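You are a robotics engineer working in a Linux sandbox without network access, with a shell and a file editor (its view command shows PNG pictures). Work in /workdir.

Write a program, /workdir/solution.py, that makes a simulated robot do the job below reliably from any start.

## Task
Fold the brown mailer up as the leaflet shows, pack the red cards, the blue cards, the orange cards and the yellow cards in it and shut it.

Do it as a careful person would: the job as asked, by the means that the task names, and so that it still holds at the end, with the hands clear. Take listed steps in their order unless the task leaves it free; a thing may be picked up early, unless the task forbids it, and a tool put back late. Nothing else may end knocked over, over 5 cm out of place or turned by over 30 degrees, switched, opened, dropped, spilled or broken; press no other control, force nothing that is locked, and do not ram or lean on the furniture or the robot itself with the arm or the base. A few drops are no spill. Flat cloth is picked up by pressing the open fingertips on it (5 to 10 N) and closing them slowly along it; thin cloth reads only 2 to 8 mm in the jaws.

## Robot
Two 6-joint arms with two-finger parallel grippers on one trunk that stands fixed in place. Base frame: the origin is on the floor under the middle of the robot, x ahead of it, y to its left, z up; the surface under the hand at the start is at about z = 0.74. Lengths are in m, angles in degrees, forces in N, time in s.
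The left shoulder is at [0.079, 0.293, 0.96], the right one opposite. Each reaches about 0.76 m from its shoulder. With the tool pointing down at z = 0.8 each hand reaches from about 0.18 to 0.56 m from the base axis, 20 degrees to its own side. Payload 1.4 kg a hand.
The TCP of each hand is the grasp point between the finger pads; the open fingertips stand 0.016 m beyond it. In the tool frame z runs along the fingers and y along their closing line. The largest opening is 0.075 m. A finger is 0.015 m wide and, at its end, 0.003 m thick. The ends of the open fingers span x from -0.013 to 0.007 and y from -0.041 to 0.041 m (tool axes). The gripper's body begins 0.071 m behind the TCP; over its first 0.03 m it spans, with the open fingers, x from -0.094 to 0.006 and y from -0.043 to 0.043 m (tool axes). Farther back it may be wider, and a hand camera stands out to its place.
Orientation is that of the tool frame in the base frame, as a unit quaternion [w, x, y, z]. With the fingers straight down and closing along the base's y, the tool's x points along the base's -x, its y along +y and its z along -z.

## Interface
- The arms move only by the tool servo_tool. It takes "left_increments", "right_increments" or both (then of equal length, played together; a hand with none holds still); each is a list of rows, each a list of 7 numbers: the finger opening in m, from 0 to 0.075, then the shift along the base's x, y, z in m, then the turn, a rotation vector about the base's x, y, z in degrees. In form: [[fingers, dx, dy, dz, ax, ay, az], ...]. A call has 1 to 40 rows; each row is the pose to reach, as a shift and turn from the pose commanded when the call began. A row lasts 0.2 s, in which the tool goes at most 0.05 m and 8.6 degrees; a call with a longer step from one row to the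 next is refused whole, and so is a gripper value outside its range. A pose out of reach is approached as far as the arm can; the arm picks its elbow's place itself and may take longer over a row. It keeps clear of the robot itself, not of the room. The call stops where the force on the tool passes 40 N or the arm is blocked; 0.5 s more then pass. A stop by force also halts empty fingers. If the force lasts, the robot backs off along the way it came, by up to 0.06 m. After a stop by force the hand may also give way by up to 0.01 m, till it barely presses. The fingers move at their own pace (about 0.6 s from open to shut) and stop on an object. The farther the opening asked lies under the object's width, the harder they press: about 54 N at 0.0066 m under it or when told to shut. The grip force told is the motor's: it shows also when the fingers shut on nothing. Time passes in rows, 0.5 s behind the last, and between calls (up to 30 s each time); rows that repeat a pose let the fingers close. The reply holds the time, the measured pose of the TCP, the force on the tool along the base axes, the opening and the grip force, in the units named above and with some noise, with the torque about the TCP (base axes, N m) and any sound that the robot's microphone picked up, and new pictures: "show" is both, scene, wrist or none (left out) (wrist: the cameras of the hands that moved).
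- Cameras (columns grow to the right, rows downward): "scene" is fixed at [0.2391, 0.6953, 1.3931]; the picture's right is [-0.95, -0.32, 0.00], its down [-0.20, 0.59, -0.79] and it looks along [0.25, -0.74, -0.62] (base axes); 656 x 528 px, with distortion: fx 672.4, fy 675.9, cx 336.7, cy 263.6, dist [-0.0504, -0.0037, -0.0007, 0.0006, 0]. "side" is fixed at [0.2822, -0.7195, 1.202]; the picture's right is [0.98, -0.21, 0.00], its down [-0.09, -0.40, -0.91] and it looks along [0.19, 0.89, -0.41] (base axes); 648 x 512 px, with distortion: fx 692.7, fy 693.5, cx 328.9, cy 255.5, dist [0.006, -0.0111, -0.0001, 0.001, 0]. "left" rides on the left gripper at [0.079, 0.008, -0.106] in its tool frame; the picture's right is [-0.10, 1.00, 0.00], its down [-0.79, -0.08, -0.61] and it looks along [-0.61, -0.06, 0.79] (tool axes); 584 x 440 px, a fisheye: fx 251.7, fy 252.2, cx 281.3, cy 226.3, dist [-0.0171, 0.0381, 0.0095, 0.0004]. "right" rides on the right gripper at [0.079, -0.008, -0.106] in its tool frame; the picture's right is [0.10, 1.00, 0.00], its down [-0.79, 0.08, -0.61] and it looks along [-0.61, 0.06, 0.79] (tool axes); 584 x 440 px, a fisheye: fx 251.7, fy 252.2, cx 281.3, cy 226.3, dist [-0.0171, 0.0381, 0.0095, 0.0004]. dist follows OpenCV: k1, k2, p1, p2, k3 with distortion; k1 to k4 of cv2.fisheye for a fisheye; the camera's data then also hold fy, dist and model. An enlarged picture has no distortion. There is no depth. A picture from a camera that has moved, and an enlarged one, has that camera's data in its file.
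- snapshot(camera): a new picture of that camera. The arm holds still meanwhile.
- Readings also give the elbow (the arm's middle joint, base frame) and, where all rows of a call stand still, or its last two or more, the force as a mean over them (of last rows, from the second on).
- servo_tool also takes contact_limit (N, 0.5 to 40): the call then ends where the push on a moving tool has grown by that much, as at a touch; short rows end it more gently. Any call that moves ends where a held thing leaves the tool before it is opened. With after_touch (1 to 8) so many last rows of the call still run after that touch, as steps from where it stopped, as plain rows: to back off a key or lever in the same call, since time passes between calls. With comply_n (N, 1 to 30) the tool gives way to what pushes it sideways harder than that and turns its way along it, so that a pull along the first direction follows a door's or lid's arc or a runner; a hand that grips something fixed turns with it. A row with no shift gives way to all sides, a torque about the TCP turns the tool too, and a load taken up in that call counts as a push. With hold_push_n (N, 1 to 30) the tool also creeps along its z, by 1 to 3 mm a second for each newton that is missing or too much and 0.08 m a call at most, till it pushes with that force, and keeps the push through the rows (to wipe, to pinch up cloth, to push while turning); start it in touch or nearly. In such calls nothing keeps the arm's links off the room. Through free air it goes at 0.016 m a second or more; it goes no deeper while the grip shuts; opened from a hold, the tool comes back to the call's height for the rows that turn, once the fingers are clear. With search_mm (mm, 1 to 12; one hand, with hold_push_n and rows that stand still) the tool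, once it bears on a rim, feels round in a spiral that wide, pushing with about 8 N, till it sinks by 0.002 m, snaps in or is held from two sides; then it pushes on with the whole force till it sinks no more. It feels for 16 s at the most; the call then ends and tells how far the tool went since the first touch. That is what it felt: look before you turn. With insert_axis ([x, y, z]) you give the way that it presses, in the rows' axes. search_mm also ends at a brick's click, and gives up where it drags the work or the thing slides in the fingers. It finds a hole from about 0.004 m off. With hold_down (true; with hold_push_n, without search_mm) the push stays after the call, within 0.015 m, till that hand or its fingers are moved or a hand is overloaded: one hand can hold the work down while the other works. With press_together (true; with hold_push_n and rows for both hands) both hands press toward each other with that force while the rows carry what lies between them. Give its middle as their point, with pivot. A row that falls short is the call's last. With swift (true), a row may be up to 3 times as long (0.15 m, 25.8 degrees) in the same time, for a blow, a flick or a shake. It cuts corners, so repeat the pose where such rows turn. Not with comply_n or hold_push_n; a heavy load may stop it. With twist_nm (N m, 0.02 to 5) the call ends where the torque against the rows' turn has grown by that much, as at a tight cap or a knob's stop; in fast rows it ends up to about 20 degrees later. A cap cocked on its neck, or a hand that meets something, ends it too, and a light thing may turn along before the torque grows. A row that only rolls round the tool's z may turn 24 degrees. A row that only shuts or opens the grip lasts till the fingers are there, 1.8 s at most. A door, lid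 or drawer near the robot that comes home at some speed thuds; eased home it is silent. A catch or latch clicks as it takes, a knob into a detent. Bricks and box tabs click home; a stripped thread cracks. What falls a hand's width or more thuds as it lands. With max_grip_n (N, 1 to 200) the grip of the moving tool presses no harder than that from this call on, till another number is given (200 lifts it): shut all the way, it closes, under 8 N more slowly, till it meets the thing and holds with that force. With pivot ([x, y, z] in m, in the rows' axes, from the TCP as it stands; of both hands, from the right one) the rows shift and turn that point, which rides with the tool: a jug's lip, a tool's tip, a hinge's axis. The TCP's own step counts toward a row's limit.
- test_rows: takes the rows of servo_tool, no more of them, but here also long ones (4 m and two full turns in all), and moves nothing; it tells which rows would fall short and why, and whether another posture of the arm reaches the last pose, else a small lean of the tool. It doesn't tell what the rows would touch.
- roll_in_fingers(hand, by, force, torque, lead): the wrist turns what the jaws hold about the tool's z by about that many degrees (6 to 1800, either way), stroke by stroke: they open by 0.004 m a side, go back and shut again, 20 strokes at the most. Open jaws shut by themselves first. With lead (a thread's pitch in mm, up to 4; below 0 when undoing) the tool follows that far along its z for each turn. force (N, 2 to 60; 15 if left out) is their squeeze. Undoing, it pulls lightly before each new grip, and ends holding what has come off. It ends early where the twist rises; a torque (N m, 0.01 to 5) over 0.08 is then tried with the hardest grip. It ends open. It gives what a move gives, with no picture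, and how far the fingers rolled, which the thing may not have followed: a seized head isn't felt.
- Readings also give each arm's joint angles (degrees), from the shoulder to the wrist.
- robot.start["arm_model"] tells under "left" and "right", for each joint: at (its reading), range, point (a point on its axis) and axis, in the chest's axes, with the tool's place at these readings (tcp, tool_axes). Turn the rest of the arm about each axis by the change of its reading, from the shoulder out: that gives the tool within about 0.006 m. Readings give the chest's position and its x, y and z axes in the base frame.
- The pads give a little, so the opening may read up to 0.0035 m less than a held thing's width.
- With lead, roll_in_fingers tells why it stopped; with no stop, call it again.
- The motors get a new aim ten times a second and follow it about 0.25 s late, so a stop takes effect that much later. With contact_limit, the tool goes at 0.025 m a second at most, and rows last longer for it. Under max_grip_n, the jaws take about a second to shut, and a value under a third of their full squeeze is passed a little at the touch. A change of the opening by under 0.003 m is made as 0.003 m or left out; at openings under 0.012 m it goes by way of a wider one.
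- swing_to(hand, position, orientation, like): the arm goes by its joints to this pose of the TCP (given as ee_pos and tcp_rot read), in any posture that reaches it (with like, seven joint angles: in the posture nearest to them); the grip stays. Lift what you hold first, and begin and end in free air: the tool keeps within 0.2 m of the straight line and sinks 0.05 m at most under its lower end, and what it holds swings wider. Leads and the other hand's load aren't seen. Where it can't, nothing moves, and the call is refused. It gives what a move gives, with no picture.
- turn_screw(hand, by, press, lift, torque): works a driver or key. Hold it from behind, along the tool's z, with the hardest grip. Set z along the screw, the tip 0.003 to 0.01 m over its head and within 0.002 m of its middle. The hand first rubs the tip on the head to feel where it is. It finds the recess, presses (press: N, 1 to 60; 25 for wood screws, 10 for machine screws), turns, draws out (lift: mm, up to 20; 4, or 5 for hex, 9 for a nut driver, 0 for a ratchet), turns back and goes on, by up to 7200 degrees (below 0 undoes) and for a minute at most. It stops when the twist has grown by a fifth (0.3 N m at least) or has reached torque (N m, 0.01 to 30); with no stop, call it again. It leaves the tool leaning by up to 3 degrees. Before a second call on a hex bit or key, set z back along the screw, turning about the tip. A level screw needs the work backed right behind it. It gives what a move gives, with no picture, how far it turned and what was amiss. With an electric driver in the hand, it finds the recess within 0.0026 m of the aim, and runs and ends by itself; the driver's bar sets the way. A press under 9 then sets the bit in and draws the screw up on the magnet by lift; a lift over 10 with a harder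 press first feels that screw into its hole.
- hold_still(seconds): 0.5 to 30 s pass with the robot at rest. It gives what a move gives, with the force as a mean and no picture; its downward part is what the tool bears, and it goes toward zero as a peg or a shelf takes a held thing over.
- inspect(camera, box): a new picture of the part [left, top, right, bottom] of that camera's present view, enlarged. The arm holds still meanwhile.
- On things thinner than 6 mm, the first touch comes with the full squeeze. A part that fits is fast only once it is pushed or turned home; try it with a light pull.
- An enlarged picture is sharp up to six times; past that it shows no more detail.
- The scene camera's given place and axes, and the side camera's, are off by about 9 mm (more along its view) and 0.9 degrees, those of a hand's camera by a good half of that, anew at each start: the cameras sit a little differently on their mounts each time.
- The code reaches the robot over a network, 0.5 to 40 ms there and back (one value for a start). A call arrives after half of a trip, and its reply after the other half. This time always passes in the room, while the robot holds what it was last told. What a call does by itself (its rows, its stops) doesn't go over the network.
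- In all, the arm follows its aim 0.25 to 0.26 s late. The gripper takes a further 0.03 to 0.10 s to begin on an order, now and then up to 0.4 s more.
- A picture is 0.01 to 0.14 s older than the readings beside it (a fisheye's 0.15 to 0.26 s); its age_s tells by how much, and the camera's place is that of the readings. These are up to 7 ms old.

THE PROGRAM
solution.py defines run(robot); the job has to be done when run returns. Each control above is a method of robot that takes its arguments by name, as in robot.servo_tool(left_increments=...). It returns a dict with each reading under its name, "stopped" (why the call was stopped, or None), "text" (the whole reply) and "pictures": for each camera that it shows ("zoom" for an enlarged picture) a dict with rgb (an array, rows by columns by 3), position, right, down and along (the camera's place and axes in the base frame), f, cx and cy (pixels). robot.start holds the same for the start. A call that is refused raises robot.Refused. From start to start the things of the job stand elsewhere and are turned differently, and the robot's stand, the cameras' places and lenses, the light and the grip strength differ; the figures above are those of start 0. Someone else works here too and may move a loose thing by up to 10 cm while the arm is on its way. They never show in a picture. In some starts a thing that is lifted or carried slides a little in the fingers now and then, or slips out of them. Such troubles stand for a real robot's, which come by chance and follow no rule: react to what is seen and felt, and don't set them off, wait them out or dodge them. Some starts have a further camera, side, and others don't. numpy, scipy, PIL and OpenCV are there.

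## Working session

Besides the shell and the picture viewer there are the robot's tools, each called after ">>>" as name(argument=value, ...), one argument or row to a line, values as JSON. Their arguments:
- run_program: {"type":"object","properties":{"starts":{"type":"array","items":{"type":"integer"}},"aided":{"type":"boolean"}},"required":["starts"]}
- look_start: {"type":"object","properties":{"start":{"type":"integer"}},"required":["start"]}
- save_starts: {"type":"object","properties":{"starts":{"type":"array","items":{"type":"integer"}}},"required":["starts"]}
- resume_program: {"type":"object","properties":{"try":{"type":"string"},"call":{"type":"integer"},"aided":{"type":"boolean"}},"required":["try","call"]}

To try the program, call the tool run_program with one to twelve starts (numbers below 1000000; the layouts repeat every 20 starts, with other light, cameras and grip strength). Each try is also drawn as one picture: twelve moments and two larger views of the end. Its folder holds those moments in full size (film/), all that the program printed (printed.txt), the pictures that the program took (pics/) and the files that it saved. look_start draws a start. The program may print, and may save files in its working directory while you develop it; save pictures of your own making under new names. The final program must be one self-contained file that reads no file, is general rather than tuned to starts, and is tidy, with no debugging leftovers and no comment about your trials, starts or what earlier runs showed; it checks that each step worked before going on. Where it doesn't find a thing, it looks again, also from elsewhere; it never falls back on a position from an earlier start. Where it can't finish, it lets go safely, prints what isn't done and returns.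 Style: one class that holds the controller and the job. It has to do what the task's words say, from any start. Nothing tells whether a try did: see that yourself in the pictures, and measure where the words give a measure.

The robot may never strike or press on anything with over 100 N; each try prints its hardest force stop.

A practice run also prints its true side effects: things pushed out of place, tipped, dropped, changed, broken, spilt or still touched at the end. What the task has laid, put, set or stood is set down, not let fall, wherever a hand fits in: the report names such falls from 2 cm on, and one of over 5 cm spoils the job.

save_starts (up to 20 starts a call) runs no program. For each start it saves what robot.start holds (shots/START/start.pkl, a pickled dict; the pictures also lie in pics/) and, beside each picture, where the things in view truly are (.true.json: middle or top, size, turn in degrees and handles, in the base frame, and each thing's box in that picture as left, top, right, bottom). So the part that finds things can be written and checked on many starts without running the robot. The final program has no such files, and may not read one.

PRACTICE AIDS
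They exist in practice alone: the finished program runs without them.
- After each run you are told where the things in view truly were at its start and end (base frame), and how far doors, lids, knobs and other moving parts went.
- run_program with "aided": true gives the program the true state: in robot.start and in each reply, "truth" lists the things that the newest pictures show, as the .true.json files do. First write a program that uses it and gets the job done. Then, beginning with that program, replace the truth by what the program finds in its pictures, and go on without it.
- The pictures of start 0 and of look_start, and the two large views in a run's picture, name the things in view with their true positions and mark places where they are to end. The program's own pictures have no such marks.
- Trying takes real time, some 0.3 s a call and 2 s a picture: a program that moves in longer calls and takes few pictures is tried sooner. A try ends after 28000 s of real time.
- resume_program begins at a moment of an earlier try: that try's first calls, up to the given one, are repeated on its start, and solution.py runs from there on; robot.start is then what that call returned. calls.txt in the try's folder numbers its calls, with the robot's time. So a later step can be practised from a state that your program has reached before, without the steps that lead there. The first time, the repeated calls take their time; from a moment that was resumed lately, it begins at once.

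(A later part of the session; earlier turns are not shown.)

```bash
cd /workdir && sed -n 140,236p src/05_vision.py; cat src/20_look.py
```

```text
    first = 3 + len(loose)

    def state(x):
        x = x * spread
        return (nudged(box, np.r_[x[:2], 0, 0, 0, x[2]]), {**angles, **{n: angles.get(n, 0) + d for n, d in zip(loose, x[3:])}},
                [view._replace(eye=nudged(view.eye, d)) for view, d in zip(views, x[first:].reshape(-1, 6))])

    def offsets(x, matches):
        *mailer, seen = state(x)
        poses = frames(*mailer)
        return np.concatenate([((pixels(view, carried(poses[own], flat)) - target) * normal).sum(1)
                               for view, (own, flat, target, normal) in zip(seen, matches)])

    x = np.zeros(len(spread))
    for reach in reaches:
        *mailer, seen = state(x)
        matches = []
        for view in seen:
            index, flat, at, normal, evidence = edge_evidence(view, frames(*mailer), reach)
            shifts = np.linspace(-reach, reach, evidence.shape[1])
            peak = shifts[(evidence - 0.3 * np.abs(shifts) / reach).argmax(1)]
            weights = np.maximum(0, evidence) ** 2 * (np.abs(shifts - peak[:, None]) <= 1.5)
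            good = weights.max(1) > 0.01
            target = at[good] + normal[good] * (weights[good] @ shifts / weights[good].sum(1))[:, None]
            matches.append((RIM_PANEL[index[good]], flat[good], target, normal[good]))
        error = offsets(x, matches)
        J = np.array([offsets(x + d, matches) - error for d in 1e-4 * np.eye(len(x))]).T / 1e-4
        step, scale = np.zeros(len(x)), max(0.7, reach / 4)
        for _ in range(6):
            weights = 0.4 / scale ** 2 / (1 + ((error + J @ step) / scale) ** 2) ** 1.5
            step = -np.linalg.solve(J.T @ (J * weights[:, None]) + np.eye(len(x)), J.T @ (weights * error) + x)
        x += step
    return state(x)


def footprint(outlines):
    """A mask on the map's grid of what the hulls of these sets of points cover."""
    mask = np.zeros(GRID.shape[:2], np.uint8)
    for outline in outlines:
        cells = (np.asarray(outline)[:, 1::-1] - GRID[0, 0, 1::-1]) / CELL
        cv2.fillConvexPoly(mask, cv2.convexHull(np.int32(np.round(16 * cells))), 1, shift=4)
    return mask


def panel_corners(box, angles):
    return [apply(T, np.c_[p.outline, np.zeros(len(p.outline))]) for T, p in zip(frames(box, angles), PANELS.values())]


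def grown(mask, by):
    """The mask grown by so many mm, or shrunk where that is below zero."""
    if by < 0:
        return ~grown(mask == 0, -by)
    return cv2.distanceTransform(np.uint8(mask == 0), cv2.DIST_L2, 5) <= by / CELL


def find_shape(views, box, angles, turns, within):
    """The mailer's rough place near the given one, from its shape against the table."""
    n = int(within / CELL)
    seen = [np.pad(from_above(view, 'card', 2) - from_above(view, 'table', 2), n) for view in views]
    best = -np.inf, None
    for angle in turns:
        turned, scores = nudged(box, [0, 0, 0, 0, 0, angle]), 0
        for view, image in zip(views, seen):
            eye, corners = view.eye[:3, 3], panel_corners(turned, angles)
            shape = footprint([eye + (P - eye) * (eye[2] - TABLE - 2) / np.maximum(eye[2] - P[:, 2:], 30) for P in corners])
            template = 0.4 * shape + 0.6 * (shape > grown(shape, -28)) - (grown(shape, 28) > shape)
            scores = scores + cv2.matchTemplate(image, np.float32(template), cv2.TM_CCORR)
        if scores.max() > best[0]:
            shift = CELL * (np.array(np.unravel_index(scores.argmax(), scores.shape)) - n)
            best = scores.max(), pose(np.eye(3), [*shift, 0]) @ turned
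    return best[1]


def family(name):
    """The numbers of a panel and of all that hang on it."""
    return [list(PANELS).index(name)] + [i for child, p in PANELS.items() if p.parent == name for i in family(child)]


def scan_crease(views, box, angles, name):
    """The angle of a crease at which the pictures show its panels' edges best. The front wall and its
    flat ears are seen on edge, so there it counts for more if an edge is missing."""
    expected, doubt = angles.get(name, 0), 1.5 if name[0] == 'front ear' else 1
    tried = np.arange(min(expected - 45, -10), min(expected + 46, 96 if name == 'front' else 121), 2.5)
    evidence = (support(views, box, {**angles, name: a}, 2, panels=family(name)) for a in tried)
    return tried[np.argmax([np.minimum(e, doubt * e).sum() for e in evidence] - 0.03 * np.abs(tried - expected))]


def pack_corners(T):
    return apply(T, PACK * [(x, y, z) for z in (1, -1) for x, y in ((1, 1), (1, -1), (-1, -1), (-1, 1))])


def covered(packs, margin=0):
    return grown(footprint(map(pack_corners, packs)), margin)


def pack_pixels(views, colour, T):
    """Of the pixels that a pack at that pose covers: how many have its colour, its label's, and a wrong one."""
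    # ---- Seeing ----

    def posture(self, s):
        """The joint angles, with the gears' backlash on the side that they last moved from."""
        return self.joints(s) - BACKLASH * self.drive[s][1] / JOINT_LAG

    def eye(self, s, q):
        return nudged(self.stand @ self.chain(s, q + self.slack(s, q))[0] @ self.mount[s], self.trim[s][6:])

    def picture(self, camera):
        picture = self.robot.snapshot(camera=camera)['pictures'][camera]
        return View(picture, materials(picture), camera_pose(picture), (9, 0.9))

    def view(self, s):
        return self.picture(HAND[s])._replace(eye=self.eye(s, self.posture(s)), play=(0.7, 0.2))

    def lookout(self, s, x, y, height, *tilt):
        R = lean(s, *tilt)
        return Way(pose(R, [x, np.clip(self.box[1, 3], -40, 40) + s * y, TABLE + height] - R @ TIP), 75, np.zeros(3))

    def tour(self, lookouts):
        """Takes each hand's camera round the lookouts; gives the hand, its posture and the view of each."""
        shots = []
        self.move({s: self.lookout(s, *lookouts[-1]) for s in HAND})
        for s in HAND:
            for place in lookouts:
                self.move({s: self.lookout(s, *place)}, speed=160, rest=1)
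                shots.append((s, self.posture(s), self.view(s)))
        return shots

    def fit_arms(self, sights):
        """Sets the joints' offsets, the cameras' mounts, the trunk's stand and the blank's place so that
        each posture puts its camera where its picture of the blank was taken from."""
        box, spread = self.box, np.r_[12, 12, 1.2, 5, 0.5, 1, np.tile([1, 1, 1, 2, 2, 2, 4, 4, 5, 0.5, 0.5, 0.5], 2)]

        def errors(x):
            y = x * spread
            self.box = nudged(box, [*y[:2], 0, 0, 0, y[2]])
            self.stand = hinge([*y[4:6], 0], np.array([380, 0, TABLE]), np.radians(1)) @ pose(np.eye(3), y[3] * W)
            self.trim = dict(zip(HAND, y[6:].reshape(2, 12)))
            gaps = [self.mount[s] @ inv(self.box @ seen) @ self.eye(s, q) @ inv(self.mount[s]) for s, q, seen in sights]
            return np.r_[np.ravel([np.r_[D[:3, 3], 3 * np.degrees(rotvec(D[:3, :3]))] for D in gaps]) / 0.6, x]

        fit = least_squares(errors, np.zeros(len(spread)), loss='soft_l1', f_scale=2, max_nfev=15)
        return 0.6 * np.linalg.norm(errors(fit.x)[:6 * len(sights)]) / np.sqrt(1 + 6 * len(sights))

    def sight(self, view, search):
        """The view with its camera where the flat blank's edges put it, or None if they do not show."""
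        if search:
            seen = find_shape([view], self.box, {}, np.arange(-9, 10, 3), 60)
            view = view._replace(eye=self.box @ inv(seen) @ view.eye)
        view, = refine([view._replace(play=(15, 3))], self.box, {}, (0.01,) * 3, {}, REACHES if search else REACHES[2:])[2]
        evidence = support([view], self.box, {})
        return view if (evidence > 0.2).sum() > max(120, 3 * (evidence < -0.15).sum()) else None

    def find_blank(self):
        """Finds the flat blank with the fixed cameras, which are each some centimetres off; gives the scene
        camera's pose in its frame."""
        views = [self.picture(camera) for camera in ('scene', 'side') if camera in self.robot.start['pictures']]
        rough = find_shape(views, pose(np.eye(3), [330, 0, TABLE + HALF]), {}, np.arange(-45, 46, 3), 220)
        seen = [find_shape([view], rough, {}, np.arange(-9, 10, 3), 80) for view in views]
        box, _, (scene,) = refine(views[:1], seen[0], {}, (10, 10, 3), {}, REACHES)
        self.box = blend(box, seen[-1], 0.4)
        return inv(box) @ scene.eye

    def calibrate(self):
        """The arms lie some degrees from their readings: measures that against the flat blank, which
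        has to lie still meanwhile. Gives the views that it took."""
        for _ in range(4):
            scene = self.find_blank()
            shots = self.tour(LOOKOUTS)
            self.log('tour', [(s, q, view.picture) for s, q, view in shots])
            still = agreement([self.picture('scene')._replace(eye=self.box @ scene)], self.box, {})
            self.note('still', 100 * still)
            if still < 0.1:
                continue
            for search in (True, False):
                views = [self.sight(view._replace(eye=self.eye(s, q)), search) for s, q, view in shots]
                sights = [(s, q, inv(self.box) @ view.eye) for (s, q, _), view in zip(shots, views) if view]
                error = self.fit_arms(sights)
            self.note('calibration', [sum(t[0] == s for t in sights) for s in HAND], error * 10)
            if error < 1.5 and all(sum(hand == s for hand, *_ in sights) > 6 for s in HAND):
                self.scene = self.box @ scene
                return [view._replace(eye=self.eye(s, q)) for s, q, view in shots]
        raise Setback('the flat blank is not to be seen')

    def survey(self, views):
        """Maps the table, the packs, and how high the other things stand."""
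        green, paper = (sum(from_above(view, name, 0) for view in views) for name in ('table', 'paper'))
        self.table = footprint([GRID[grown(grown(green >= 7, -8), 12)]]) > 0
        self.ground = 60 * grown(grown(green < 2, -44), 48)
        self.find_packs(views)
        loose = grown(footprint(panel_corners(self.box, {}) + [pack_corners(T) for T in self.packs.values()]), 12)
        hidden = (green < 2) & ~loose & (GRID[..., 0] > GRID[self.table][:, 0].min() + 20)
        other = grown(grown(hidden, -8), 8) & grown(self.table, -10)
        leaflet = 1.9 * CELL * np.cumsum(other & (paper >= 2) & (GRID[..., 0] > 550), 0)
        self.ground = np.max([60 * other, leaflet * grown(grown(leaflet, -20), 32), 125 * (GRID[..., 0] < 175)], 0)
        self.choose_stations()

    def choose_stations(self):
        """The lid is creased near the robot, the back wall where the table bears all of the base, the front wall
        where it bears a finger beyond that, and the rest far out; all as far left as leaves the packs room."""
        x, y, _ = GRID[self.table].T
        middle = np.clip(y[np.abs(x - 480) < 40].max() - 284, -52, 80)
        self.edge = x[np.abs(y - middle) < 20].min()
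        ahead = 275, np.clip(self.edge + 90, 275, 360), np.clip(self.edge + 176, 395, 460), 395
        self.near, self.borne, self.inland, self.far = (pose(np.eye(3), [x, middle, TABLE + HALF]) for x in ahead)
        self.station = self.near

    def find_packs(self, views, colours=COLOURS, within=150):
        """Finds packs on the table, each near where it was last if that is known. Tells whether all were seen."""
        seen = True
        for colour in (colour for colour in colours if colour not in self.packed):
            near = covered([self.packs[colour]], within) if colour in self.packs else True
            T = find_pack(views, colour, self.table & (self.ground == 0) & near)
            if T is None:
                seen = False
            else:
                self.packs[colour] = T
        return seen

    def match(self, views, box, angles, creases):
        """The mailer's place and crease angles near the expected ones, and how well the views bear them out."""
        angles = {**angles, **self.locked}
        box, _, views = refine(views, box, angles, (8, 8, 3), {}, REACHES[1:6])
        for name in creases:
            angles[name] = scan_crease(views, box, angles, name)
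        loose = {name: 3.0 for name in angles if name not in self.locked}
        box, angles, views = refine(views, box, angles, (3, 3, 1), loose, REACHES[3:])
        return Fit(agreement(views, box, angles), box, angles)

    def look(self, *creases, hands=HAND):
        """Finds the mailer and the packs anew, and measures the creases named."""
        for ahead in (0, 80):
            self.park(*hands, ahead=ahead)
            views = [self.view(s) for s in hands] + [self.picture('scene')._replace(eye=self.scene, play=(1, 0.1))]
            self.log('look', ([(v.picture, v.eye, v.play) for v in views], self.box, dict(self.angles), creases))
            fit = self.match(views, self.box, self.angles, creases)
            for undone in (0, 1, 0.5):
                if fit.score < 0.75 * self.last_fit.score:
                    angles = {name: a + undone * (self.last_fit.angles.get(name, 0) - a) for name, a in self.angles.items()}
                    other = self.match(views, find_shape(views, self.box, angles, np.arange(-36, 37, 3), 140), angles, creases)
                    fit = other if other.score > fit.score + 0.03 else fit
            if np.linalg.norm((fit.box - self.box)[:2, 3]) > 15:
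                fit = self.match(views, fit.box, fit.angles, creases)
            self.share = fit.score
            if fit.score > 0.15:
                self.last_fit, self.box, self.angles = fit, fit.box, dict(fit.angles)
                self.find_packs(views)
                return
            creases = self.loose_creases()
        raise Setback('the mailer is not to be seen')

    def loose_creases(self):
        return [name for name in PANELS if name in self.angles and name not in self.locked]
```

```bash
cd /workdir && cat src/25_pack.py
```

```text
    # ---- Packs ----

    def obstacles(self, but):
        """Maps of how high things stand within reach of a finger and of the hand's bulk, without one pack."""
        things = panel_corners(self.box, self.angles) + [pack_corners(T) for colour, T in self.packs.items() if colour != but]
        heights = np.max([self.ground] + [footprint([P]) * (P[:, 2].max() - TABLE) for P in things], 0)
        return [TABLE + cv2.dilate(heights, cv2.getStructuringElement(cv2.MORPH_ELLIPSE, (n, n))) for n in (3, 13)]

    def passable(self, s, ways, obstacles):
        """Whether the arm can go through the way points with its hand clear of things."""
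        poses = [blend(a.pose, b.pose, t) for a, b in zip([self.goal[s]] + ways, ways) for t in (1 / 3, 2 / 3, 1)]
        fingers = finger_points(ways[-1].grip)[::3]
        for T in poses[::-1]:
            F, B = apply(T, fingers), apply(T, BULK[:, :3])
            if (F[:, 2] < on_map(obstacles[0], F)).any() or (B[:, 2] - BULK[:, 3] < on_map(obstacles[1], B) + 5).any():
                return False
        q, (low, high) = self.joints(s), self.arm[s]['range'].T
        for T in poses:
            q, reached = self.solve(s, T, q)
            if not reached or (np.minimum(q - low, high - q) < JOINT_MARGIN).any():
                return False
        return True

    def side_of(self, T):
        return LEFT if T[1, 3] > self.station[1, 3] else RIGHT

    def nearer_hand(self):
        return LEFT if self.box[1, 3] > 0 else RIGHT

    def grasp(self, s, T, tilt, grip=59.0):
        """The way point with the fingers astride a pack, leaning along it."""
        R = T[:3, :3] @ lean(s, 0, tilt)
        return Way(pose(R, apply(T, 3 * W) - R @ (TIP - 6 * W)), grip, np.zeros(3))

    def reach(self, s, T, tilt):
        grasp = self.grasp(s, T, tilt)
        return self.route(s, self.shifted(grasp, 26 * W), 150) + [grasp]

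    def grasps(self, T, tilts, obstacles):
        """The hands, the pack's poses (it is the same after half a turn) and the tilts that would do."""
        for s in (self.side_of(T), -self.side_of(T)):
            for tilt in tilts:
                for held in sorted((T, nudged(T, 180 * np.r_[0, 0, 0, W])), key=lambda T: -T[0, 0] + s * T[1, 0]):
                    if self.passable(s, self.reach(s, held, tilt), obstacles):
                        yield s, held, tilt

    def busy(self):
        """Where the blank and the hands need the table while the mailer is folded."""
        x, y = self.inland[:2, 3]
        zones = ((200, x + 73, -228, 228), (360, 420, -262, 262), (200, x + 120, -158, 158), (200, 600, -155, 0),
                 (200, 800, -120, 120))
        sweep = [P for t in np.linspace(0, 1, 5) for P in panel_corners(blend(self.box, self.station, t), self.angles)]
        return footprint([[(a, y + b) for a in zone[:2] for b in zone[2:]] for zone in zones] + sweep) > 0

    def spots(self, s, taken, toward):
        """Poses for a pack on the free table: near a point, and turned so that the hand can lean outward."""
        free = grown(self.table, -4) & ~grown(taken | grown(self.ground, 4), 6) & (GRID[..., 0] > 360)
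        tight = sum(grown(self.ground, margin) for margin in (14, 18, 22))
        outline = PACK * [(x, y, 0) for x in np.linspace(-1, 1, 7) for y in np.linspace(-1, 1, 5)]
        places, found = GRID[::2, ::2][free[::2, ::2]] + PACK[2] * W, []
        for swing in range(-30, 91, 15):
            R = turn(W, -s * swing)
            fit = places[on_map(free, places[:, None] + outline @ R.T).all(1)]
            cost = np.linalg.norm(fit[:, :2] - toward, axis=1) + 0.3 * abs(swing) + np.maximum(0, fit[:, 0] - 580 + abs(swing))
            cost += 12 * on_map(tight, fit[:, None] + outline @ R.T).max(1)
            found += [(cost[i], pose(R, fit[i])) for i in np.argsort(cost)[:150:6]]
        return [P for _, P in sorted(found, key=lambda spot: spot[0])]

    def pick(self, colour, s, held, tilt):
        """Tells whether the pack was still there and is now in the fingers."""
        self.make_room(s)
        *ways, above, _ = self.reach(s, held, tilt)
        self.move({s: ways + [self.raised(above, 62)]}, speed=160, rest=1)
        if not self.find_packs([self.view(s)], [colour], 40):
            return False
        T = self.packs[colour]
        T = T if T[:3, 0] @ held[:3, 0] > 0 else nudged(T, 180 * np.r_[0, 0, 0, W])
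        self.note('pick', colour, s, tilt, (T - held)[:2, 3])
        obstacles = self.obstacles(colour)
        grasps = [self.grasp(s, T, tilt, grip) for grip in (74, 66, 59)]
        clear = [way for way in grasps if self.passable(s, [self.shifted(way, 18 * W), way], obstacles)]
        if not clear and np.linalg.norm(apply(T, 30 * U) - apply(held, 30 * U)) > 12:
            return False
        grasp = (clear + grasps[-1:])[0]
        self.move({s: [self.goal[s]._replace(grip=grasp.grip), self.shifted(grasp, 18 * W)]}, speed=80, rest=1)
        self.settle(s, 2)
        self.move({s: grasp}, speed=50, rest=1)
        self.settle(s, 2.5)
        self.note('grasp', grasp.grip, self.lag(s))
        if self.lag(s)[2] > -9:
            self.move({s: grasp._replace(grip=0)}, speed=400, rest=6, max_grip_n=12)
        if self.holds_pack(s):
            self.move({s: self.shifted(self.goal[s], 26 * W)}, speed=60)
            return True
        self.move({s: [grasp] * 4 + [self.shifted(grasp, 30 * W)]}, speed=100, max_grip_n=200)
        return False

    def holds_pack(self, s):
        self.note('opening', self.opening(s))
        return 38 < self.opening(s) < 52

    def carrying_height(self, start, end):
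        """A pack is carried low, so that it would not fall far, unless something stands on its track."""
        track = covered([blend(start, end, t) for t in np.linspace(0, 1, 20)], -12) > covered([start])
        return 74 if (self.ground[track] > 20).any() else 26

    def set_down(self, s, carry, down):
        """Carries a pack through the way points and lays it down; if something is in its way, lays it back
        where it was. Tells whether it got there."""
        start = self.goal[s]
        carry = [self.shifted(start, max(0, (carry[0].pose - start.pose)[2, 3]) * W)] + carry
        self.move({s: carry}, speed=100, rest=1)
        free = self.settle(s) < 12
        if not free:
            self.move({s: carry[::-1] + [start]}, speed=100, rest=1)
            down = [self.shifted(start, -26 * W)]
        held = self.holds_pack(s)
        if held:
            self.move({s: down + [self.shifted(down[-1], push=-1.5 * W)]}, speed=40, rest=1)
        self.let_go(s)
        return free and held

    def let_go(self, s):
        free = self.shifted(self.goal[s], grip=52)
        self.move({s: free}, speed=400, rest=3, max_grip_n=200)
        self.move({s: free._replace(pose=free.pose @ pose(np.eye(3), -70 * W))}, speed=70)

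    def shift_pack(self, colour, taken, toward):
        """Moves a pack off the taken part of the table, toward a point. Tells whether there was a way."""
        obstacles = self.obstacles(colour)
        taken = taken | covered([T for name, T in self.packs.items() if name != colour], 8)
        grasps = list(islice(self.grasps(self.packs[colour], TILTS, obstacles), 3))
        for rise, (s, held, tilt) in product((26, 74), grasps):
            reach = self.reach(s, held, tilt)
            for spot in self.spots(s, taken, toward):
                down = self.grasp(s, spot, tilt)
                ways = [self.shifted(reach[-1], rise * W), self.shifted(down, rise * W), self.shifted(down, 10 * W), down]
                if self.carrying_height(held, spot) <= rise and self.passable(s, reach + ways, obstacles):
                    self.note('shift', colour, held[:2, 3], spot[:2, 3], np.degrees(rotvec(spot[:3, :3])[2]), rise)
                    _, *carry, down = (way._replace(grip=0) for way in ways)
                    if self.pick(colour, s, held, tilt) and self.set_down(s, carry, [down]):
                        self.packs[colour] = spot
                    else:
                        self.lay_flat(colour)
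                    return True
        return not grasps and self.drag_pack(colour, obstacles)

    def touch(self, s, T, tilt, beyond, rise=0.0):
        """The way point with the fingertip's lowest corner on a pack, that far beyond its middle."""
        R = lean(s, *tilt)
        return Way(pose(R, T[:3, 3] + (beyond, 0, PACK[2] + rise) - R @ (TIP - np.clip(R[2] * (15, 5, 0), -6, 6))), 0)

    def reach_over(self, s, T, how):
        return self.route(s, self.touch(s, T, *how, 10), 150)

    def touches(self, s, colour, obstacles):
        """The tilts and spots that would do: first those tried least, near the middle, that do not stretch the arm."""
        def cost(how):
            elbow = np.degrees(self.solve(s, self.touch(s, T, *how).pose, self.joints(s))[0][2])
            return 20 * self.drags.count((colour, how[0])) - 2 * how[1] - min(elbow, 50)

        T, ways = self.packs[colour], product(DRAG_TILTS, (3, -5, -12))
        return sorted((how for how in ways if self.passable(s, self.reach_over(s, T, how), obstacles)), key=cost)

    def plan_drag(self, s, colour, obstacles):
        """How to touch a pack and the pose that it can be drawn to, or None."""
        def distance(P):
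            return np.linalg.norm(P[:2, 3] - self.handy(s))

        T = self.packs[colour]
        here, borne, touches = covered([T], 8), grown(self.table, -12), self.touches(s, colour, obstacles)
        goals = [nudged(T, [*far * turn(W, a)[0], 0, 0, 0]) for far in range(30, 210, 25) for a in range(0, 360, 10)]
        for goal in sorted(goals, key=distance)[:120]:
            track, heading = footprint([np.r_[pack_corners(T), pack_corners(goal)]]) > here, unit((goal - T)[:3, 3])
            if (obstacles[0][track] > TABLE).any() or not borne[covered([goal])].all():
                continue
            if distance(goal) > distance(T) - 40 and not any(self.grasps(goal, TILTS, obstacles)):
                continue
            for how in touches:
                stays_flat = (np.abs((how[1] * U + 11 * heading) @ T[:3, :3]) < PACK - 5).all()
                if stays_flat and self.passable(s, self.reach_over(s, T, how) + [self.touch(s, goal, *how, 10)], obstacles):
                    self.note('plan', colour, T[:2, 3], goal[:2, 3], how)
                    return how, goal

    def drag_pack(self, colour, obstacles):
        """Looks closely at a pack that no hand can grasp, and draws it into the open. Tells whether there was a way."""
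        s = self.side_of(self.packs[colour])
        plan = self.plan_drag(s, colour, obstacles)
        if not plan:
            return False
        self.make_room(s)
        above = self.touch(s, self.packs[colour], *plan[0], 10)
        self.move({s: self.route(s, self.raised(above, 55), 150)}, speed=160, rest=1)
        if self.find_packs([self.view(s)], [colour], 40):
            how, goal = self.plan_drag(s, colour, obstacles) or plan
            self.note('drag', colour)
            self.drags.append((colour, how[0]))
            height = 0 if how[0] == plan[0][0] else 150
            self.drag(s, self.touch(s, self.packs[colour], *how), self.touch(s, goal, *how), 5, height)
            self.packs[colour] = goal
        return True

    def drag(self, s, on, there, force, height):
        """Comes from a height, presses a fingertip on a pack and draws it along."""
        press = -force * W
        pull = press + 0.55 * force * unit((there.pose - on.pose)[:3, 3])
        self.move({s: self.route(s, self.shifted(on, 10 * W), height)}, speed=100, rest=1)
        self.settle(s, 3)
        self.move({s: [on, on._replace(push=press), on._replace(push=pull), there._replace(push=pull)]}, speed=50, rest=1)
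        if self.lag(s)[2] < 7:
            self.catch_up(s)
        self.move({s: [there._replace(push=press), there, there, self.shifted(there, 30 * W)]}, speed=50)

    def lay_flat(self, colour):
        """Looks for a pack that got away, and draws it over by its top if it stands on an edge."""
        for _ in range(3):
            views = []
            for ahead in (80, 0):
                self.park(*HAND, ahead=ahead)
                views += [self.view(s) for s in HAND]
            self.log('flat', ([(v.picture, v.eye, v.play) for v in views], self.box, dict(self.angles), ()))
            T = find_pack(views, colour, self.table & (self.ground == 0), STANCES)
            self.note('WARN lay flat', colour, *(() if T is None else (T[:3, 3], T[:3, 2] * 10)), '#%d' % self.robot.n)
            if T is None or T[2, 2] > 0.9:
                return
            s, obstacles, corners = self.side_of(T), self.obstacles(colour), pack_corners(T)
            top, normal = corners[corners[:, 2] > T[2, 3]].mean(0) - PACK[2] * W, unit(T[:3, 2] * (1, 1, 0))
            landing = min((top + 35 * normal, top - 35 * normal),
                          key=lambda P: 10 * on_map(obstacles[1], P) + np.linalg.norm(P[:2] - self.handy(s)))
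            on, there = (pose(np.eye(3), top + t * (landing - top - 5 * W)) for t in (-0.15, 1.7))
            for tilt in DRAG_TILTS:
                if self.passable(s, self.reach_over(s, on, (tilt, 0)) + [self.touch(s, there, tilt, 0, 10)], obstacles):
                    self.make_room(s)
                    self.drag(s, self.touch(s, on, tilt, 0), self.touch(s, there, tilt, 0), 3, 150)
                    break

    def handy(self, s):
        """Where a hand picks up best."""
        return 430, self.station[1, 3] + s * 200

    def lying_on(self, taken):
        """The packs that lie on a part of the table, the farthest first."""
        found = [colour for colour, T in self.packs.items() if (covered([T]) & grown(taken, -4)).any()]
        return sorted(found, key=lambda colour: -self.packs[colour][0, 3])

    def evict(self, taken, but=()):
        """Moves one of the packs off a part of the table. Tells whether there was a way."""
        colours = [colour for colour in self.lying_on(taken) if colour not in but]
        return any(self.shift_pack(colour, taken, self.packs[colour][:2, 3]) for colour in colours)

    def clear_table(self):
        """Moves the packs that lie in the way of the folding; where there is no room, first their neighbours."""
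        for _ in range(10):
            busy = self.busy()
            crowding = self.lying_on(busy)
            movable = (self.packs[colour] for colour in crowding
                       if any(self.grasps(self.packs[colour], TILTS, self.obstacles(colour))))
            wanted = (spot for T in movable for spot in self.spots(self.side_of(T), busy, T[:2, 3])[:40])
            if not (self.evict(busy) or any(self.evict(busy | covered([spot], 10), crowding) for spot in wanted)):
                self.note('left crowding', list(crowding)) if crowding else 0
                return
            self.look()

    def look_inside(self):
        """Finds the packs in the box from above it."""
        s = self.nearer_hand()
        self.make_room(s)
        self.move({s: self.route(s, self.way((-95, 0, 215), lean(s, 0, 16, 25), 75, self.mount[s][:3, 3]), 115)}, rest=1)
        view, floor = self.view(s), footprint(panel_corners(self.box, {})[:1]) > 0
        self.log('inside', ([(view.picture, view.eye, view.play)], self.box, dict(self.angles), ()))
        for colour in COLOURS:
            T = None if MOCK else find_pack([view], colour, floor)
            if T is not None and on_map(floor, T[:3, 3]):
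                self.packed[colour] = inv(self.box) @ T
                self.packs.pop(colour, None)
        self.park(*HAND)
        self.note('inside', *[(c, T[:2, 3].round().tolist(), round(np.degrees(np.arctan(-T[0, 0] / T[1, 0])))) for c, T in self.packed.items()])

    def pack(self, colour):
        """Lays a pack in its quarter of the box. Tells whether a hand could get at it."""
        u, side, roll = QUARTERS[colour]
        for s, held, tilt in self.grasps(self.packs[colour], PACKING_TILTS, self.obstacles(colour)):
            def at(u, v, rise, roll=roll):
                T = pose(turn(V, roll) @ turn(W, -s * 90), [u, v, HALF + PACK[2] * cos(roll) + PACK[1] * sin(abs(roll)) + rise])
                return self.grasp(s, self.box @ T, tilt, 0)

            rise = self.carrying_height(held, nudged(self.box, [0, s * 200, PACK[2], 0, 0, -s * 90]))
            self.note('High', colour) if rise > 30 else 0
            carry = [at(0, s * 200, rise, 0), at(0, s * 165, 74, 0), at(u / 2, side * 41, 70), at(u, side * 41, 24)]
            if not (self.pick(colour, s, held, tilt) and self.set_down(s, carry, [at(u, side * 41, 4), at(u, side * 33, 0)])):
                self.lay_flat(colour)
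            self.look()
            self.look_inside()
            if MOCK: self.packed[colour] = pose(np.eye(3), [u + 11, side * 50, 10.5]); self.packs.pop(colour)
            return True
        return False

    def misplaced(self):
        """The packs in the box that lie in the way of the next, the wings or the flap."""
        return [colour for colour, T in self.packed.items()
                if abs(T[0, 3] - QUARTERS[colour][0] - 4) > 11 or abs(QUARTERS[colour][1] * T[1, 3] - 34) > 10]

    def tidy(self, colour):
        """Draws a pack in the box to its place."""
        self.note('tidy', colour)
        u, s, roll = QUARTERS[colour]
        R = turn(V, roll) @ lean(s, 0, 26, 90)
        on, there = (self.way([*spot, HALF + 2 * PACK[2]], R, 0, CORNER) for spot in (self.packed[colour][:2, 3], (u, s * 35)))
        self.hold_wall(-s, 16)
        self.drag(s, on, there, 4, 115)
        self.lift_off(-s, slant=0)
        self.look()
        self.look_inside()
        if MOCK: self.packed[colour] = pose(np.eye(3), [u, s * 35, 10.5])
```

```bash
cd /workdir && sed -n 1,330p src/30_fold.py
```

```text
    # ---- Holding ----

    def place(self, way):
        return apply(inv(self.box) @ way.pose, TIP)

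    def raised(self, way, height):
        """The way point lifted to a height, and drawn in where the arm is stretched."""
        return self.shifted(way, max(0, height - self.place(way)[2]) * (W - np.clip(way.pose[0, 3] / 150 - 3.2, 0, 0.7) * U))

    def route(self, s, way, height, wide=None):
        """Way points that rise to a height, go round the mailer that wide, and come down to the way point."""
        ways = [self.raised(self.goal[s], height), self.raised(way, height)]
        if wide:
            ways[1:1] = [self.shifted(w, max(0, wide - s * self.place(w)[1]) * s * V) for w in ways]
        return ways + [way]

    def hold_down(self, s, spot, R, slant=20, force=20.0):
        way = self.way([*spot, HALF], R, 0, CORNER)
        self.move({s: self.route(s, self.shifted(way, 16 * W - slant * U), 75) + [self.shifted(way, 9 * W)]})
        self.press(s, way, force)

    def press(self, s, way, force):
        """Presses down with a force, or with less where the arm's reading of it nears the limit."""
        self.move({s: [way, self.shifted(way, push=-16 * W)]}, speed=60)
        reading = np.linalg.norm(self.reading[HAND[s] + '_wrist_force'])
        self.note('press', reading) if reading > 22 else 0
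        self.move({s: self.shifted(way, push=-min(force, 16 + max(0, 31 - reading)) * W)}, speed=60)

    def lift_off(self, s, slant=12):
        here = self.shifted(self.goal[s])
        self.move({s: [here, here, self.shifted(here, 12 * W)]}, speed=80)
        above = self.shifted(here, 75 * W - slant * U)
        aside = self.shifted(above, max(0, 130 - s * self.place(here)[1]) * s * V)
        self.move({s: [self.shifted(here, 18 * W - slant * U), above, aside]})

    def park(self, *hands, ahead=0):
        """Takes hands up beside the mailer, where their cameras see all of it."""
        x, y = np.clip(self.box[:2, 3], (300, -60), (400, 70))
        ways = {}
        for s in hands:
            R = lean(s, 0, 25, 50 + ahead / 2)
            ways[s] = self.route(s, Way(pose(R, [x - 20 + ahead, y + s * 165, TABLE + 150] - R @ TIP), 75, np.zeros(3)), 150)
        self.move(ways, speed=160, rest=1)
        for s in hands:
            self.settle(s, 3.5, 150)

    # ---- Creasing ----

    def pinch_up(self, s, edge, inward, R, length, force, angle):
        """Raises a flat panel with one hand: one fingertip presses on the card beyond the crease while
        the other squeezes the panel's edge and rolls it up. Tells whether the edge stayed on the pad."""
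        across, stride = V * np.sign(inward @ R[:, 1]), (length + 74) / 2
        foot = edge + stride * inward + HALF * W

        def at(a, grip, push=0.0, on_foot=0.7):
            reach = foot - edge - length * ((1 - cos(a)) * inward + sin(a) * W) + HALF * W
            span = 75 if grip == 75 else np.linalg.norm(reach)
            roll = rot(np.cross(W, inward) * np.arctan2(-reach[2], reach @ inward))
            way = self.way(foot, roll @ R, grip, CORNER + across * span / 2, -push * W)
            return way._replace(at=CORNER + across * span * (on_foot - 0.5))

        self.move({s: self.route(s, self.shifted(at(0, 75), 10 * W), 75)})
        self.settle(s)
        self.move({s: [at(0, 75), at(0, 75, force)]}, speed=50, rest=1)
        for on_foot in (0.7, 0.78, 0.86, 0.94):  # eases the outer finger till it slides to the edge
            self.move({s: at(0, 20, force, on_foot)}, speed=400, rest=7, max_grip_n=0.55 * force)
            first = self.opening(s)
            self.note('ease', on_foot * 100, first) if on_foot > 0.7 or first > stride else 0
            if first < stride + 1:
                break
        if first > length:
            self.move({s: [at(a, 20, force) for a in np.linspace(0, angle, 5)[1:]]}, speed=18, rest=2)
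        held = first > length and self.opening(s) > length - 6
        self.note('pinch', first, self.opening(s), self.tip(s, CORNER - across * self.opening(s) / 2)[2])
        self.move({s: self.goal[s]._replace(grip=75)}, speed=400, rest=3, max_grip_n=200)
        loose = self.shifted(self.goal[s])
        self.move({s: [loose, self.shifted(loose, 12 * W - 6 * inward), self.shifted(at(8, 75), 40 * W - 8 * inward)]}, speed=80)
        return held

    def bend(self, s, panel, at, first, most, limit=14.0, by_side=True, by_edge=0, braced=False):
        """Folds a crease with the way points at(angle), where the finger lies over the panel's side edge
        or its far edge. The arm is soft, so at each step it pushes as hard as it was pushed back at
        the last, square to the contact so as not to slip. Up to the angle `by_edge` the pad bears on
        the bare edge, and leads by force rather than by place. Where the work is `braced`, the hand
        that holds it pushes against the other. Gives the angle reached."""
        axis, reached, force, hold = PANELS[panel].axis, first, 0.0, self.goal[-s]
        self.move({s: at(first)}, speed=60)
        for _ in range(30):
            step, extra = (5, 1.2) if reached < by_edge else (np.clip((most - reached) / 3, 5, 12), 0)
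            angle = reached + step
            way, T = at(angle), panel_poses({**self.angles, panel: angle})[panel]
            normal, outward = T[:3, 2], T[:3, :3] @ np.cross(W, axis)
            edge = outward if by_side else T[:3, :3] @ axis
            finger = unit(np.cross(np.cross(edge, self.box[:3, :3].T @ way.pose[:3, 2]), edge))
            push = unit(normal - 0.1 * outward - 0.8 * min(0, normal @ finger) * finger)
            ways = {s: self.shifted(way, push=(force + extra) * push)}
            if braced:
                ways[-s] = hold._replace(push=hold.push - ways[s].push * (0.7, 0.7, 0))
            self.move(ways, speed=70)
            lever = (apply(inv(T), self.place(way)) - PANELS[panel].point) @ np.cross(W, axis)
            lag = (self.place(way) - self.tip(s)) @ push / (push @ normal)
            reached, force = max(reached, angle - np.degrees(lag / max(lever, 35))), max(0, self.load(s) @ push)
            self.angles[panel] = max(first, 0.654 * reached - 8)
            self.trace(panel, reached, force, T[:3, :3].T @ (self.tip(s) - self.place(way)))
            if reached > most - 3 or force > limit:
                break
        return reached

    def set_crease(self, s, panel, at, first, most, rest, away, **options):
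        """Folds a crease, holds it so that it springs back less, and takes the finger away."""
        hold = self.goal[-s]
        most = self.bend(s, panel, at, first, most, **options)
        self.move({s: self.goal[s]._replace(push=0.75 * self.goal[s].push),
                   -s: hold._replace(push=(hold.push + self.goal[-s].push) / 2)})
        self.peek('pressed', at=(100, 0, 20))
        self.dwell()
        back = [at(a) for a in np.linspace(max(most, rest), rest, 7)]
        self.move({s: back + [self.shifted(back[-1], away)], -s: hold}, speed=80)

    def fold_over(self, s, panel, crease, length, R, hold, most):
        """Gets a pad behind a panel's raised edge and folds the panel over while the other hand holds:
        first by its edge, then by its face."""
        inward, first = np.cross(PANELS[panel].axis, W), max(12, self.angles[panel] - 15)
        pad, slope = TIP - V * 20 * np.sign(inward @ R[:, 1]), np.degrees(np.arcsin(inward @ R[:, 2]))
        lowest = np.clip(length * sin(self.angles[panel]) - 11, 2, 8)

        def at(a):
            along, normal = sin(a) * W - cos(a) * inward, -sin(a) * inward - cos(a) * W
            bite = 14 * (sin(slope) * inward - cos(slope) * W if a < 90 - slope else -along)
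            place = crease + length * along + HALF * normal + bite
            return self.way(place + max(0, lowest - place[2]) * W, R, 40, pad)

        above, behind = self.shifted(at(first), 25 * W - 18 * inward), self.shifted(at(first), 4 * W - 10 * inward)
        self.move({s: self.route(s, above, 45) + [behind]}, speed=90)
        self.hold_down(-s, **hold)
        self.move({s: self.shifted(at(first), -6 * inward)}, speed=60)
        self.set_crease(s, panel, at, first, most, 60, 48 * W - 8 * inward, by_side=False, by_edge=40, braced=True)
        self.lift_off(-s)

    def dwell(self):
        """Card that is held folded springs back less."""
        self.reading = self.robot.hold_still(seconds=30)

    def make_room(self, s):
        """Takes the other hand out to its own side."""
        other = self.goal[-s]
        rise, shift = max(0, 85 - self.place(other)[2]) * W, max(0, 190 + s * self.place(other)[1]) * -s * V
        self.move({-s: [self.shifted(other, rise), self.shifted(other, rise + shift)]})

    def pinch_panel(self, name, s, edge, inward, R, length, force, angle):
        self.arrange()
        self.make_room(s)
        first = max(0, self.angles.get(name, 0))
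        held = self.pinch_up(s, edge, inward, R, length, force, min(45, angle - first))
        self.angles[name] = first + (12 if held else 3)
        self.look(name)

    def lift_panel(self, name, least, *pinch):
        """Gets a flat panel's edge off the table, so that a finger finds room under it."""
        self.insist(lambda: self.angles.get(name, 0) > least, lambda _: self.pinch_panel(name, *pinch),
                    'a panel does not come off the table', 5)

    def crease_wing(self, s, most):
        name = 'wing', s
        self.lift_panel(name, 6, s, np.array([200, s * 130, 0]), -s * V, lean(s, 0, 33), 48, 20, 36)
        hold = dict(spot=(185, -s * 26), R=lean(-s, 22, 25))
        self.fold_over(s, name, np.array([200, s * 82, 0]), 48, lean(s, 20, 33), hold, most)
        self.look(name)

    def lift_side(self, s):
        self.lift_panel(('inner', s), 8.5, s, np.array([0, s * 213.2, 0]), -s * V, lean(s, 0, 15), 59, 20, 45)

    def crease_front_wall(self, s, most):
        """This long crease gives way with a snap: a second pinch takes it past that, before the soft arm pushes it."""
        near = self.nearer_hand()
        pinch = near, np.array([-121.7, near * 40, 0]), U, lean(near, 0, 20, 90), 57.7, 26
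        self.lift_panel('front', 6, *pinch, 40)
        if self.angles['front'] < 20:
            self.pinch_panel('front', *pinch, self.angles['front'] + 42)
        hold = dict(spot=(23, -s * 30), R=lean(-s, -2, 36, 90), slant=0, force=25)
        self.fold_over(s, 'front', np.array([-64, s * 22, 0]), 57.7, lean(s, -18, 38, 90), hold, most)
        self.angles.update({('front ear', s): -8, ('front ear', -s): -8})
        self.look('front', ('front ear', s), ('front ear', -s))

    def slide(self, target):
        """Draws the blank over the table with a fingertip on each side wall, or on the base where that is
        raised; but not so far that a finger would press beyond the table's edge."""
        def point(s):
            if self.angles.get(('outer', s), 0) > 20:
                return np.array([-14, s * 34, HALF])
            x = apply(self.box, s * 135 * V)[0]
            return np.array([np.clip(max(285 - x, min(self.edge + 50 - target[0, 3], 400 - x)), 10, 52), s * 135, HALF])

        def spot(s, box, height=0.0, push=(0, 0, 0)):
            R = lean(s, 0, 4, 80) if point(s)[0] > 0 else box[:3, :3] @ lean(s, 0, 28, 84)
            return Way(pose(R, apply(box, point(s) + height * W) - R @ TIP), 0, np.array(push, float))

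        press, short = -13 * W, max(0, *(self.edge + 45 - apply(target, point(s))[0] for s in HAND))
        target = pose(np.eye(3), short * U) @ target
        self.move({s: self.route(s, spot(s, self.box, 9), 75) for s in HAND})
        self.move({s: [spot(s, self.box), spot(s, self.box, 0, press)] for s in HAND}, speed=40, rest=1)
        drag = {s: press + 6 * unit((spot(s, target).pose - spot(s, self.box).pose)[:3, 3] + 1e-6) for s in HAND}
        track = [blend(self.box, target, t) for t in np.linspace(0, 1, 5)]
        self.move({s: [spot(s, box, 0, drag[s]) for box in track] for s in HAND}, speed=60, rest=1)
        self.catch_up(*HAND)
        self.move({s: [spot(s, target, 0, press), spot(s, target), spot(s, target, 75)] for s in HAND}, speed=80)
        self.box = target

    def sweep(self, panel, angle, spot, R, gap=0.0, grip=0.0, finger=(1, -1)):
        """The way point behind a panel whose crease is at that angle."""
        return self.against({**self.angles, panel: angle}, panel, spot, R, grip, finger, gap)

    def above_table(self, way, height=1.5):
        low = apply(inv(self.box) @ way.pose, finger_points(way.grip))[:, 2].min()
        return way._replace(pose=self.shifted(way, max(0, height - HALF - low) * W).pose)

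    def wing_grip(self, s, grip=0.0, back=0.0, pitch=0.0, rise=0.0, force=0.0):
        """The way point astride an upright wing, for the back wall's angle and the lid's pitch; the force bends the wall."""
        lid = panel_poses({'back': back, 'lid': pitch - back})['lid']
        place = apply(lid, (148, s * (82 + 15 * cos(self.angles['wing', s])), 19.5 + rise))
        way = self.way(place, lid[:3, :3] @ lean(s), grip, np.zeros(3), force * (cos(back) * W - sin(back) * U))
        return way._replace(at=apply(inv(way.pose) @ self.box @ lid, (105, s * (82 - 35 * sin(back)), 0)))

    def crease_flap(self, s, most):
        """One hand lifts a flat lid by its wing, so that the other gets a finger under the flap."""
        def at(a, gap=0.0):
            spot = np.interp(a, [25, 90], [285, 280]), s * np.interp(a, [15, 50, 150], [60, 57, 52])
            R = lean(s, np.interp(a, [50, 130], [62, 45]), 18)
            return self.above_table(self.sweep('flap', a, spot, R, gap, 60, (s,)))

        first = max(15, self.angles.get('flap', 0))
        start = at(first, gap=1)
        self.move({s: self.route(s, self.shifted(start, 22 * s * V + 5 * W), 75, 130)})
        if self.angles.get('flap', 0) < 15:
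            self.move({-s: self.route(-s, self.wing_grip(-s, 40, rise=58), 62) + [self.wing_grip(-s, 40)]})
            self.move({-s: self.wing_grip(-s)}, speed=60, rest=4)
            self.move({-s: self.wing_grip(-s, pitch=2.5, rise=15)}, speed=60, rest=1)
            self.peek('lifted', at=(200, 0, 20))
            self.move({s: start}, speed=50, rest=1)
            self.peek('under', at=(200, 0, 20))
            self.move({-s: [self.wing_grip(-s, grip, pitch=2, rise=9) for grip in (0, 30)]}, speed=60, rest=2)
            self.peek('freed', at=(200, 0, 20))
            self.move({-s: self.wing_grip(-s, 30, rise=62)})
        self.hold_down(-s, (197, s * 15), lean(-s, 31, 29), slant=0, force=24)
        self.peek('held', at=(200, 0, 20))
        self.set_crease(s, 'flap', at, first, most, 45, 50 * s * V + 50 * W, limit=17, by_edge=50, braced=True)
        self.lift_off(-s)
        self.look('flap')

    def crease_back_wall(self, s, most):
        """Takes the lid by a wing and carries it over the base, nearly level: that folds the back wall
        forward and the lid back, out of the hands' way. Then draws the blank to its next station."""
        at = partial(self.wing_grip, s)
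        R, first = lean(-s, 12, 34, 90), self.angles.get('back', 0)
        pitch = first + self.angles.get('lid', 0)
        self.move({s: self.route(s, at(40, first, pitch, 58), 62) + [at(40, first, pitch)]})
        self.hold_down(-s, (-22, -s * 21), R, slant=0, force=26)
        self.move({s: at(0, first, pitch)}, speed=60, rest=4)
        self.note('wing grip', self.opening(s))
        arc = np.linspace(first, most, 10)[1:]
        stages = list(zip(arc, np.interp(arc, [30, 70], [9.5, 7.3])))
        braced = [self.shifted(self.goal[-s], push=0.85 * force * sin(a) * U - 26 * W) for a, force in stages]
        self.move({s: [at(0, a, a / 12, 0, force) for a, force in stages], -s: braced}, speed=60, rest=2)
        self.peek('z')
        self.dwell()
        self.move({s: [at(0, a, 12) for a in np.linspace(most, 92, 5)],
                   -s: self.shifted(self.goal[-s], push=-18 * W)}, speed=60, rest=2)
        self.lift_off(-s, slant=0)
        self.make_room(s)
        self.angles.update(back=88, lid=-75)
        self.box = self.inland
        self.move({s: self.shifted(at(0, 92, 12), 8 * U)}, speed=70, rest=2)
        self.move({s: at(30, 92, 12)}, speed=100, rest=2)
        self.move({s: at(30, 92, 12, 55)})
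        self.angles.update({'back': 75, 'lid': -70, ('back ear', s): -10, ('back ear', -s): -10})
        self.look('back', 'lid', ('back ear', s), ('back ear', -s))

    def crease_ear(self, s, end, most):
        """Folds an ear in past the right angle; `end` is 1 at the back and -1 at the front."""
        name = ('back ear' if end > 0 else 'front ear', s)

        def at(a, gap=0.0):
            R = lean(s, 52, 32) if end > 0 else lean(s, np.interp(a, [100, 140], [-12, 0]), 38, 90)
            higher = max(0, 76 - self.angles['back']) / 2 if end > 0 and a < 10 else 0
            return self.above_table(self.sweep(name, a, (end * 87 + higher, s * 135), R, gap), 5)

        first = self.angles[name] if end > 0 or self.angles[name] > 45 else -10
        start = at(first, gap=13)
        self.hold_base(-s)
        self.move({s: self.route(s, self.shifted(start, 30 * s * V + 25 * W), 85, 175) + [start]})
        self.set_crease(s, name, at, first, most, 65, 45 * s * V + 25 * W, limit=6)
        self.lift_off(-s, slant=0)
        self.look(name, name[0].split()[0], 'lid')

    def hold_base(self, s):
        self.hold_down(s, (-14, s * 34), lean(s, 0, 28, 84), slant=0, force=18)

    def hold_ear(self, s):
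        """Takes a back ear and presses it onto the base, which sets the back wall upright."""
        ear, first = ('back ear', s), self.angles['back']

        def at(a, grip=0.0, down=0.0):
            place = apply(panel_poses({**self.angles, 'back': a})[ear], (92, s * 130, 0))
            return self.way(place, turn(V, 90 - a) @ lean(s, 0, 32, 90 - self.angles[ear]), grip, TIP, -down * W)

        self.move({s: self.route(s, self.shifted(at(first, 36), 42 * W), 90)})
        self.settle(s)
        self.move({s: at(first, 36)}, speed=80)
        self.move({s: at(first)}, speed=60, rest=3)
        self.move({s: [at(a, 0, 5) for a in np.linspace(first, 90, 4)] + [at(90, 0, 16)]}, speed=50)
        self.angles['back'] = 90
        self.note('ear grip', self.opening(s))

    def stand_front(self, s):
        """Nudges the front wall upright, or its ear would prop up the side wall's top."""
        at = partial(self.sweep, 'front', spot=(-107, s * 28), R=lean(s, -10, 36, 90))
        start = at(self.angles['front'], gap=10)
        self.move({s: self.route(s, start, 85)})
        self.move({s: self.shifted(at(94), push=1.2 * U)}, speed=50)
        self.dwell()
        self.peek('front', half=130, at=(-30, 0, 40))
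        self.move({s: start}, speed=50)
        self.angles['front'] = 88

    def on_wall(self, s, down):
        """The way point with the upper finger pressing on a side wall's top, and the lower one beside the wall."""
        pad = TIP - s * V * 21
        return self.way((32, s * 77, 54), lean(s, 61, 9), 42, pad, -down * (W + 0.06 * s * V))._replace(at=pad - 12 * W)

    def show(self, s, tag):
```

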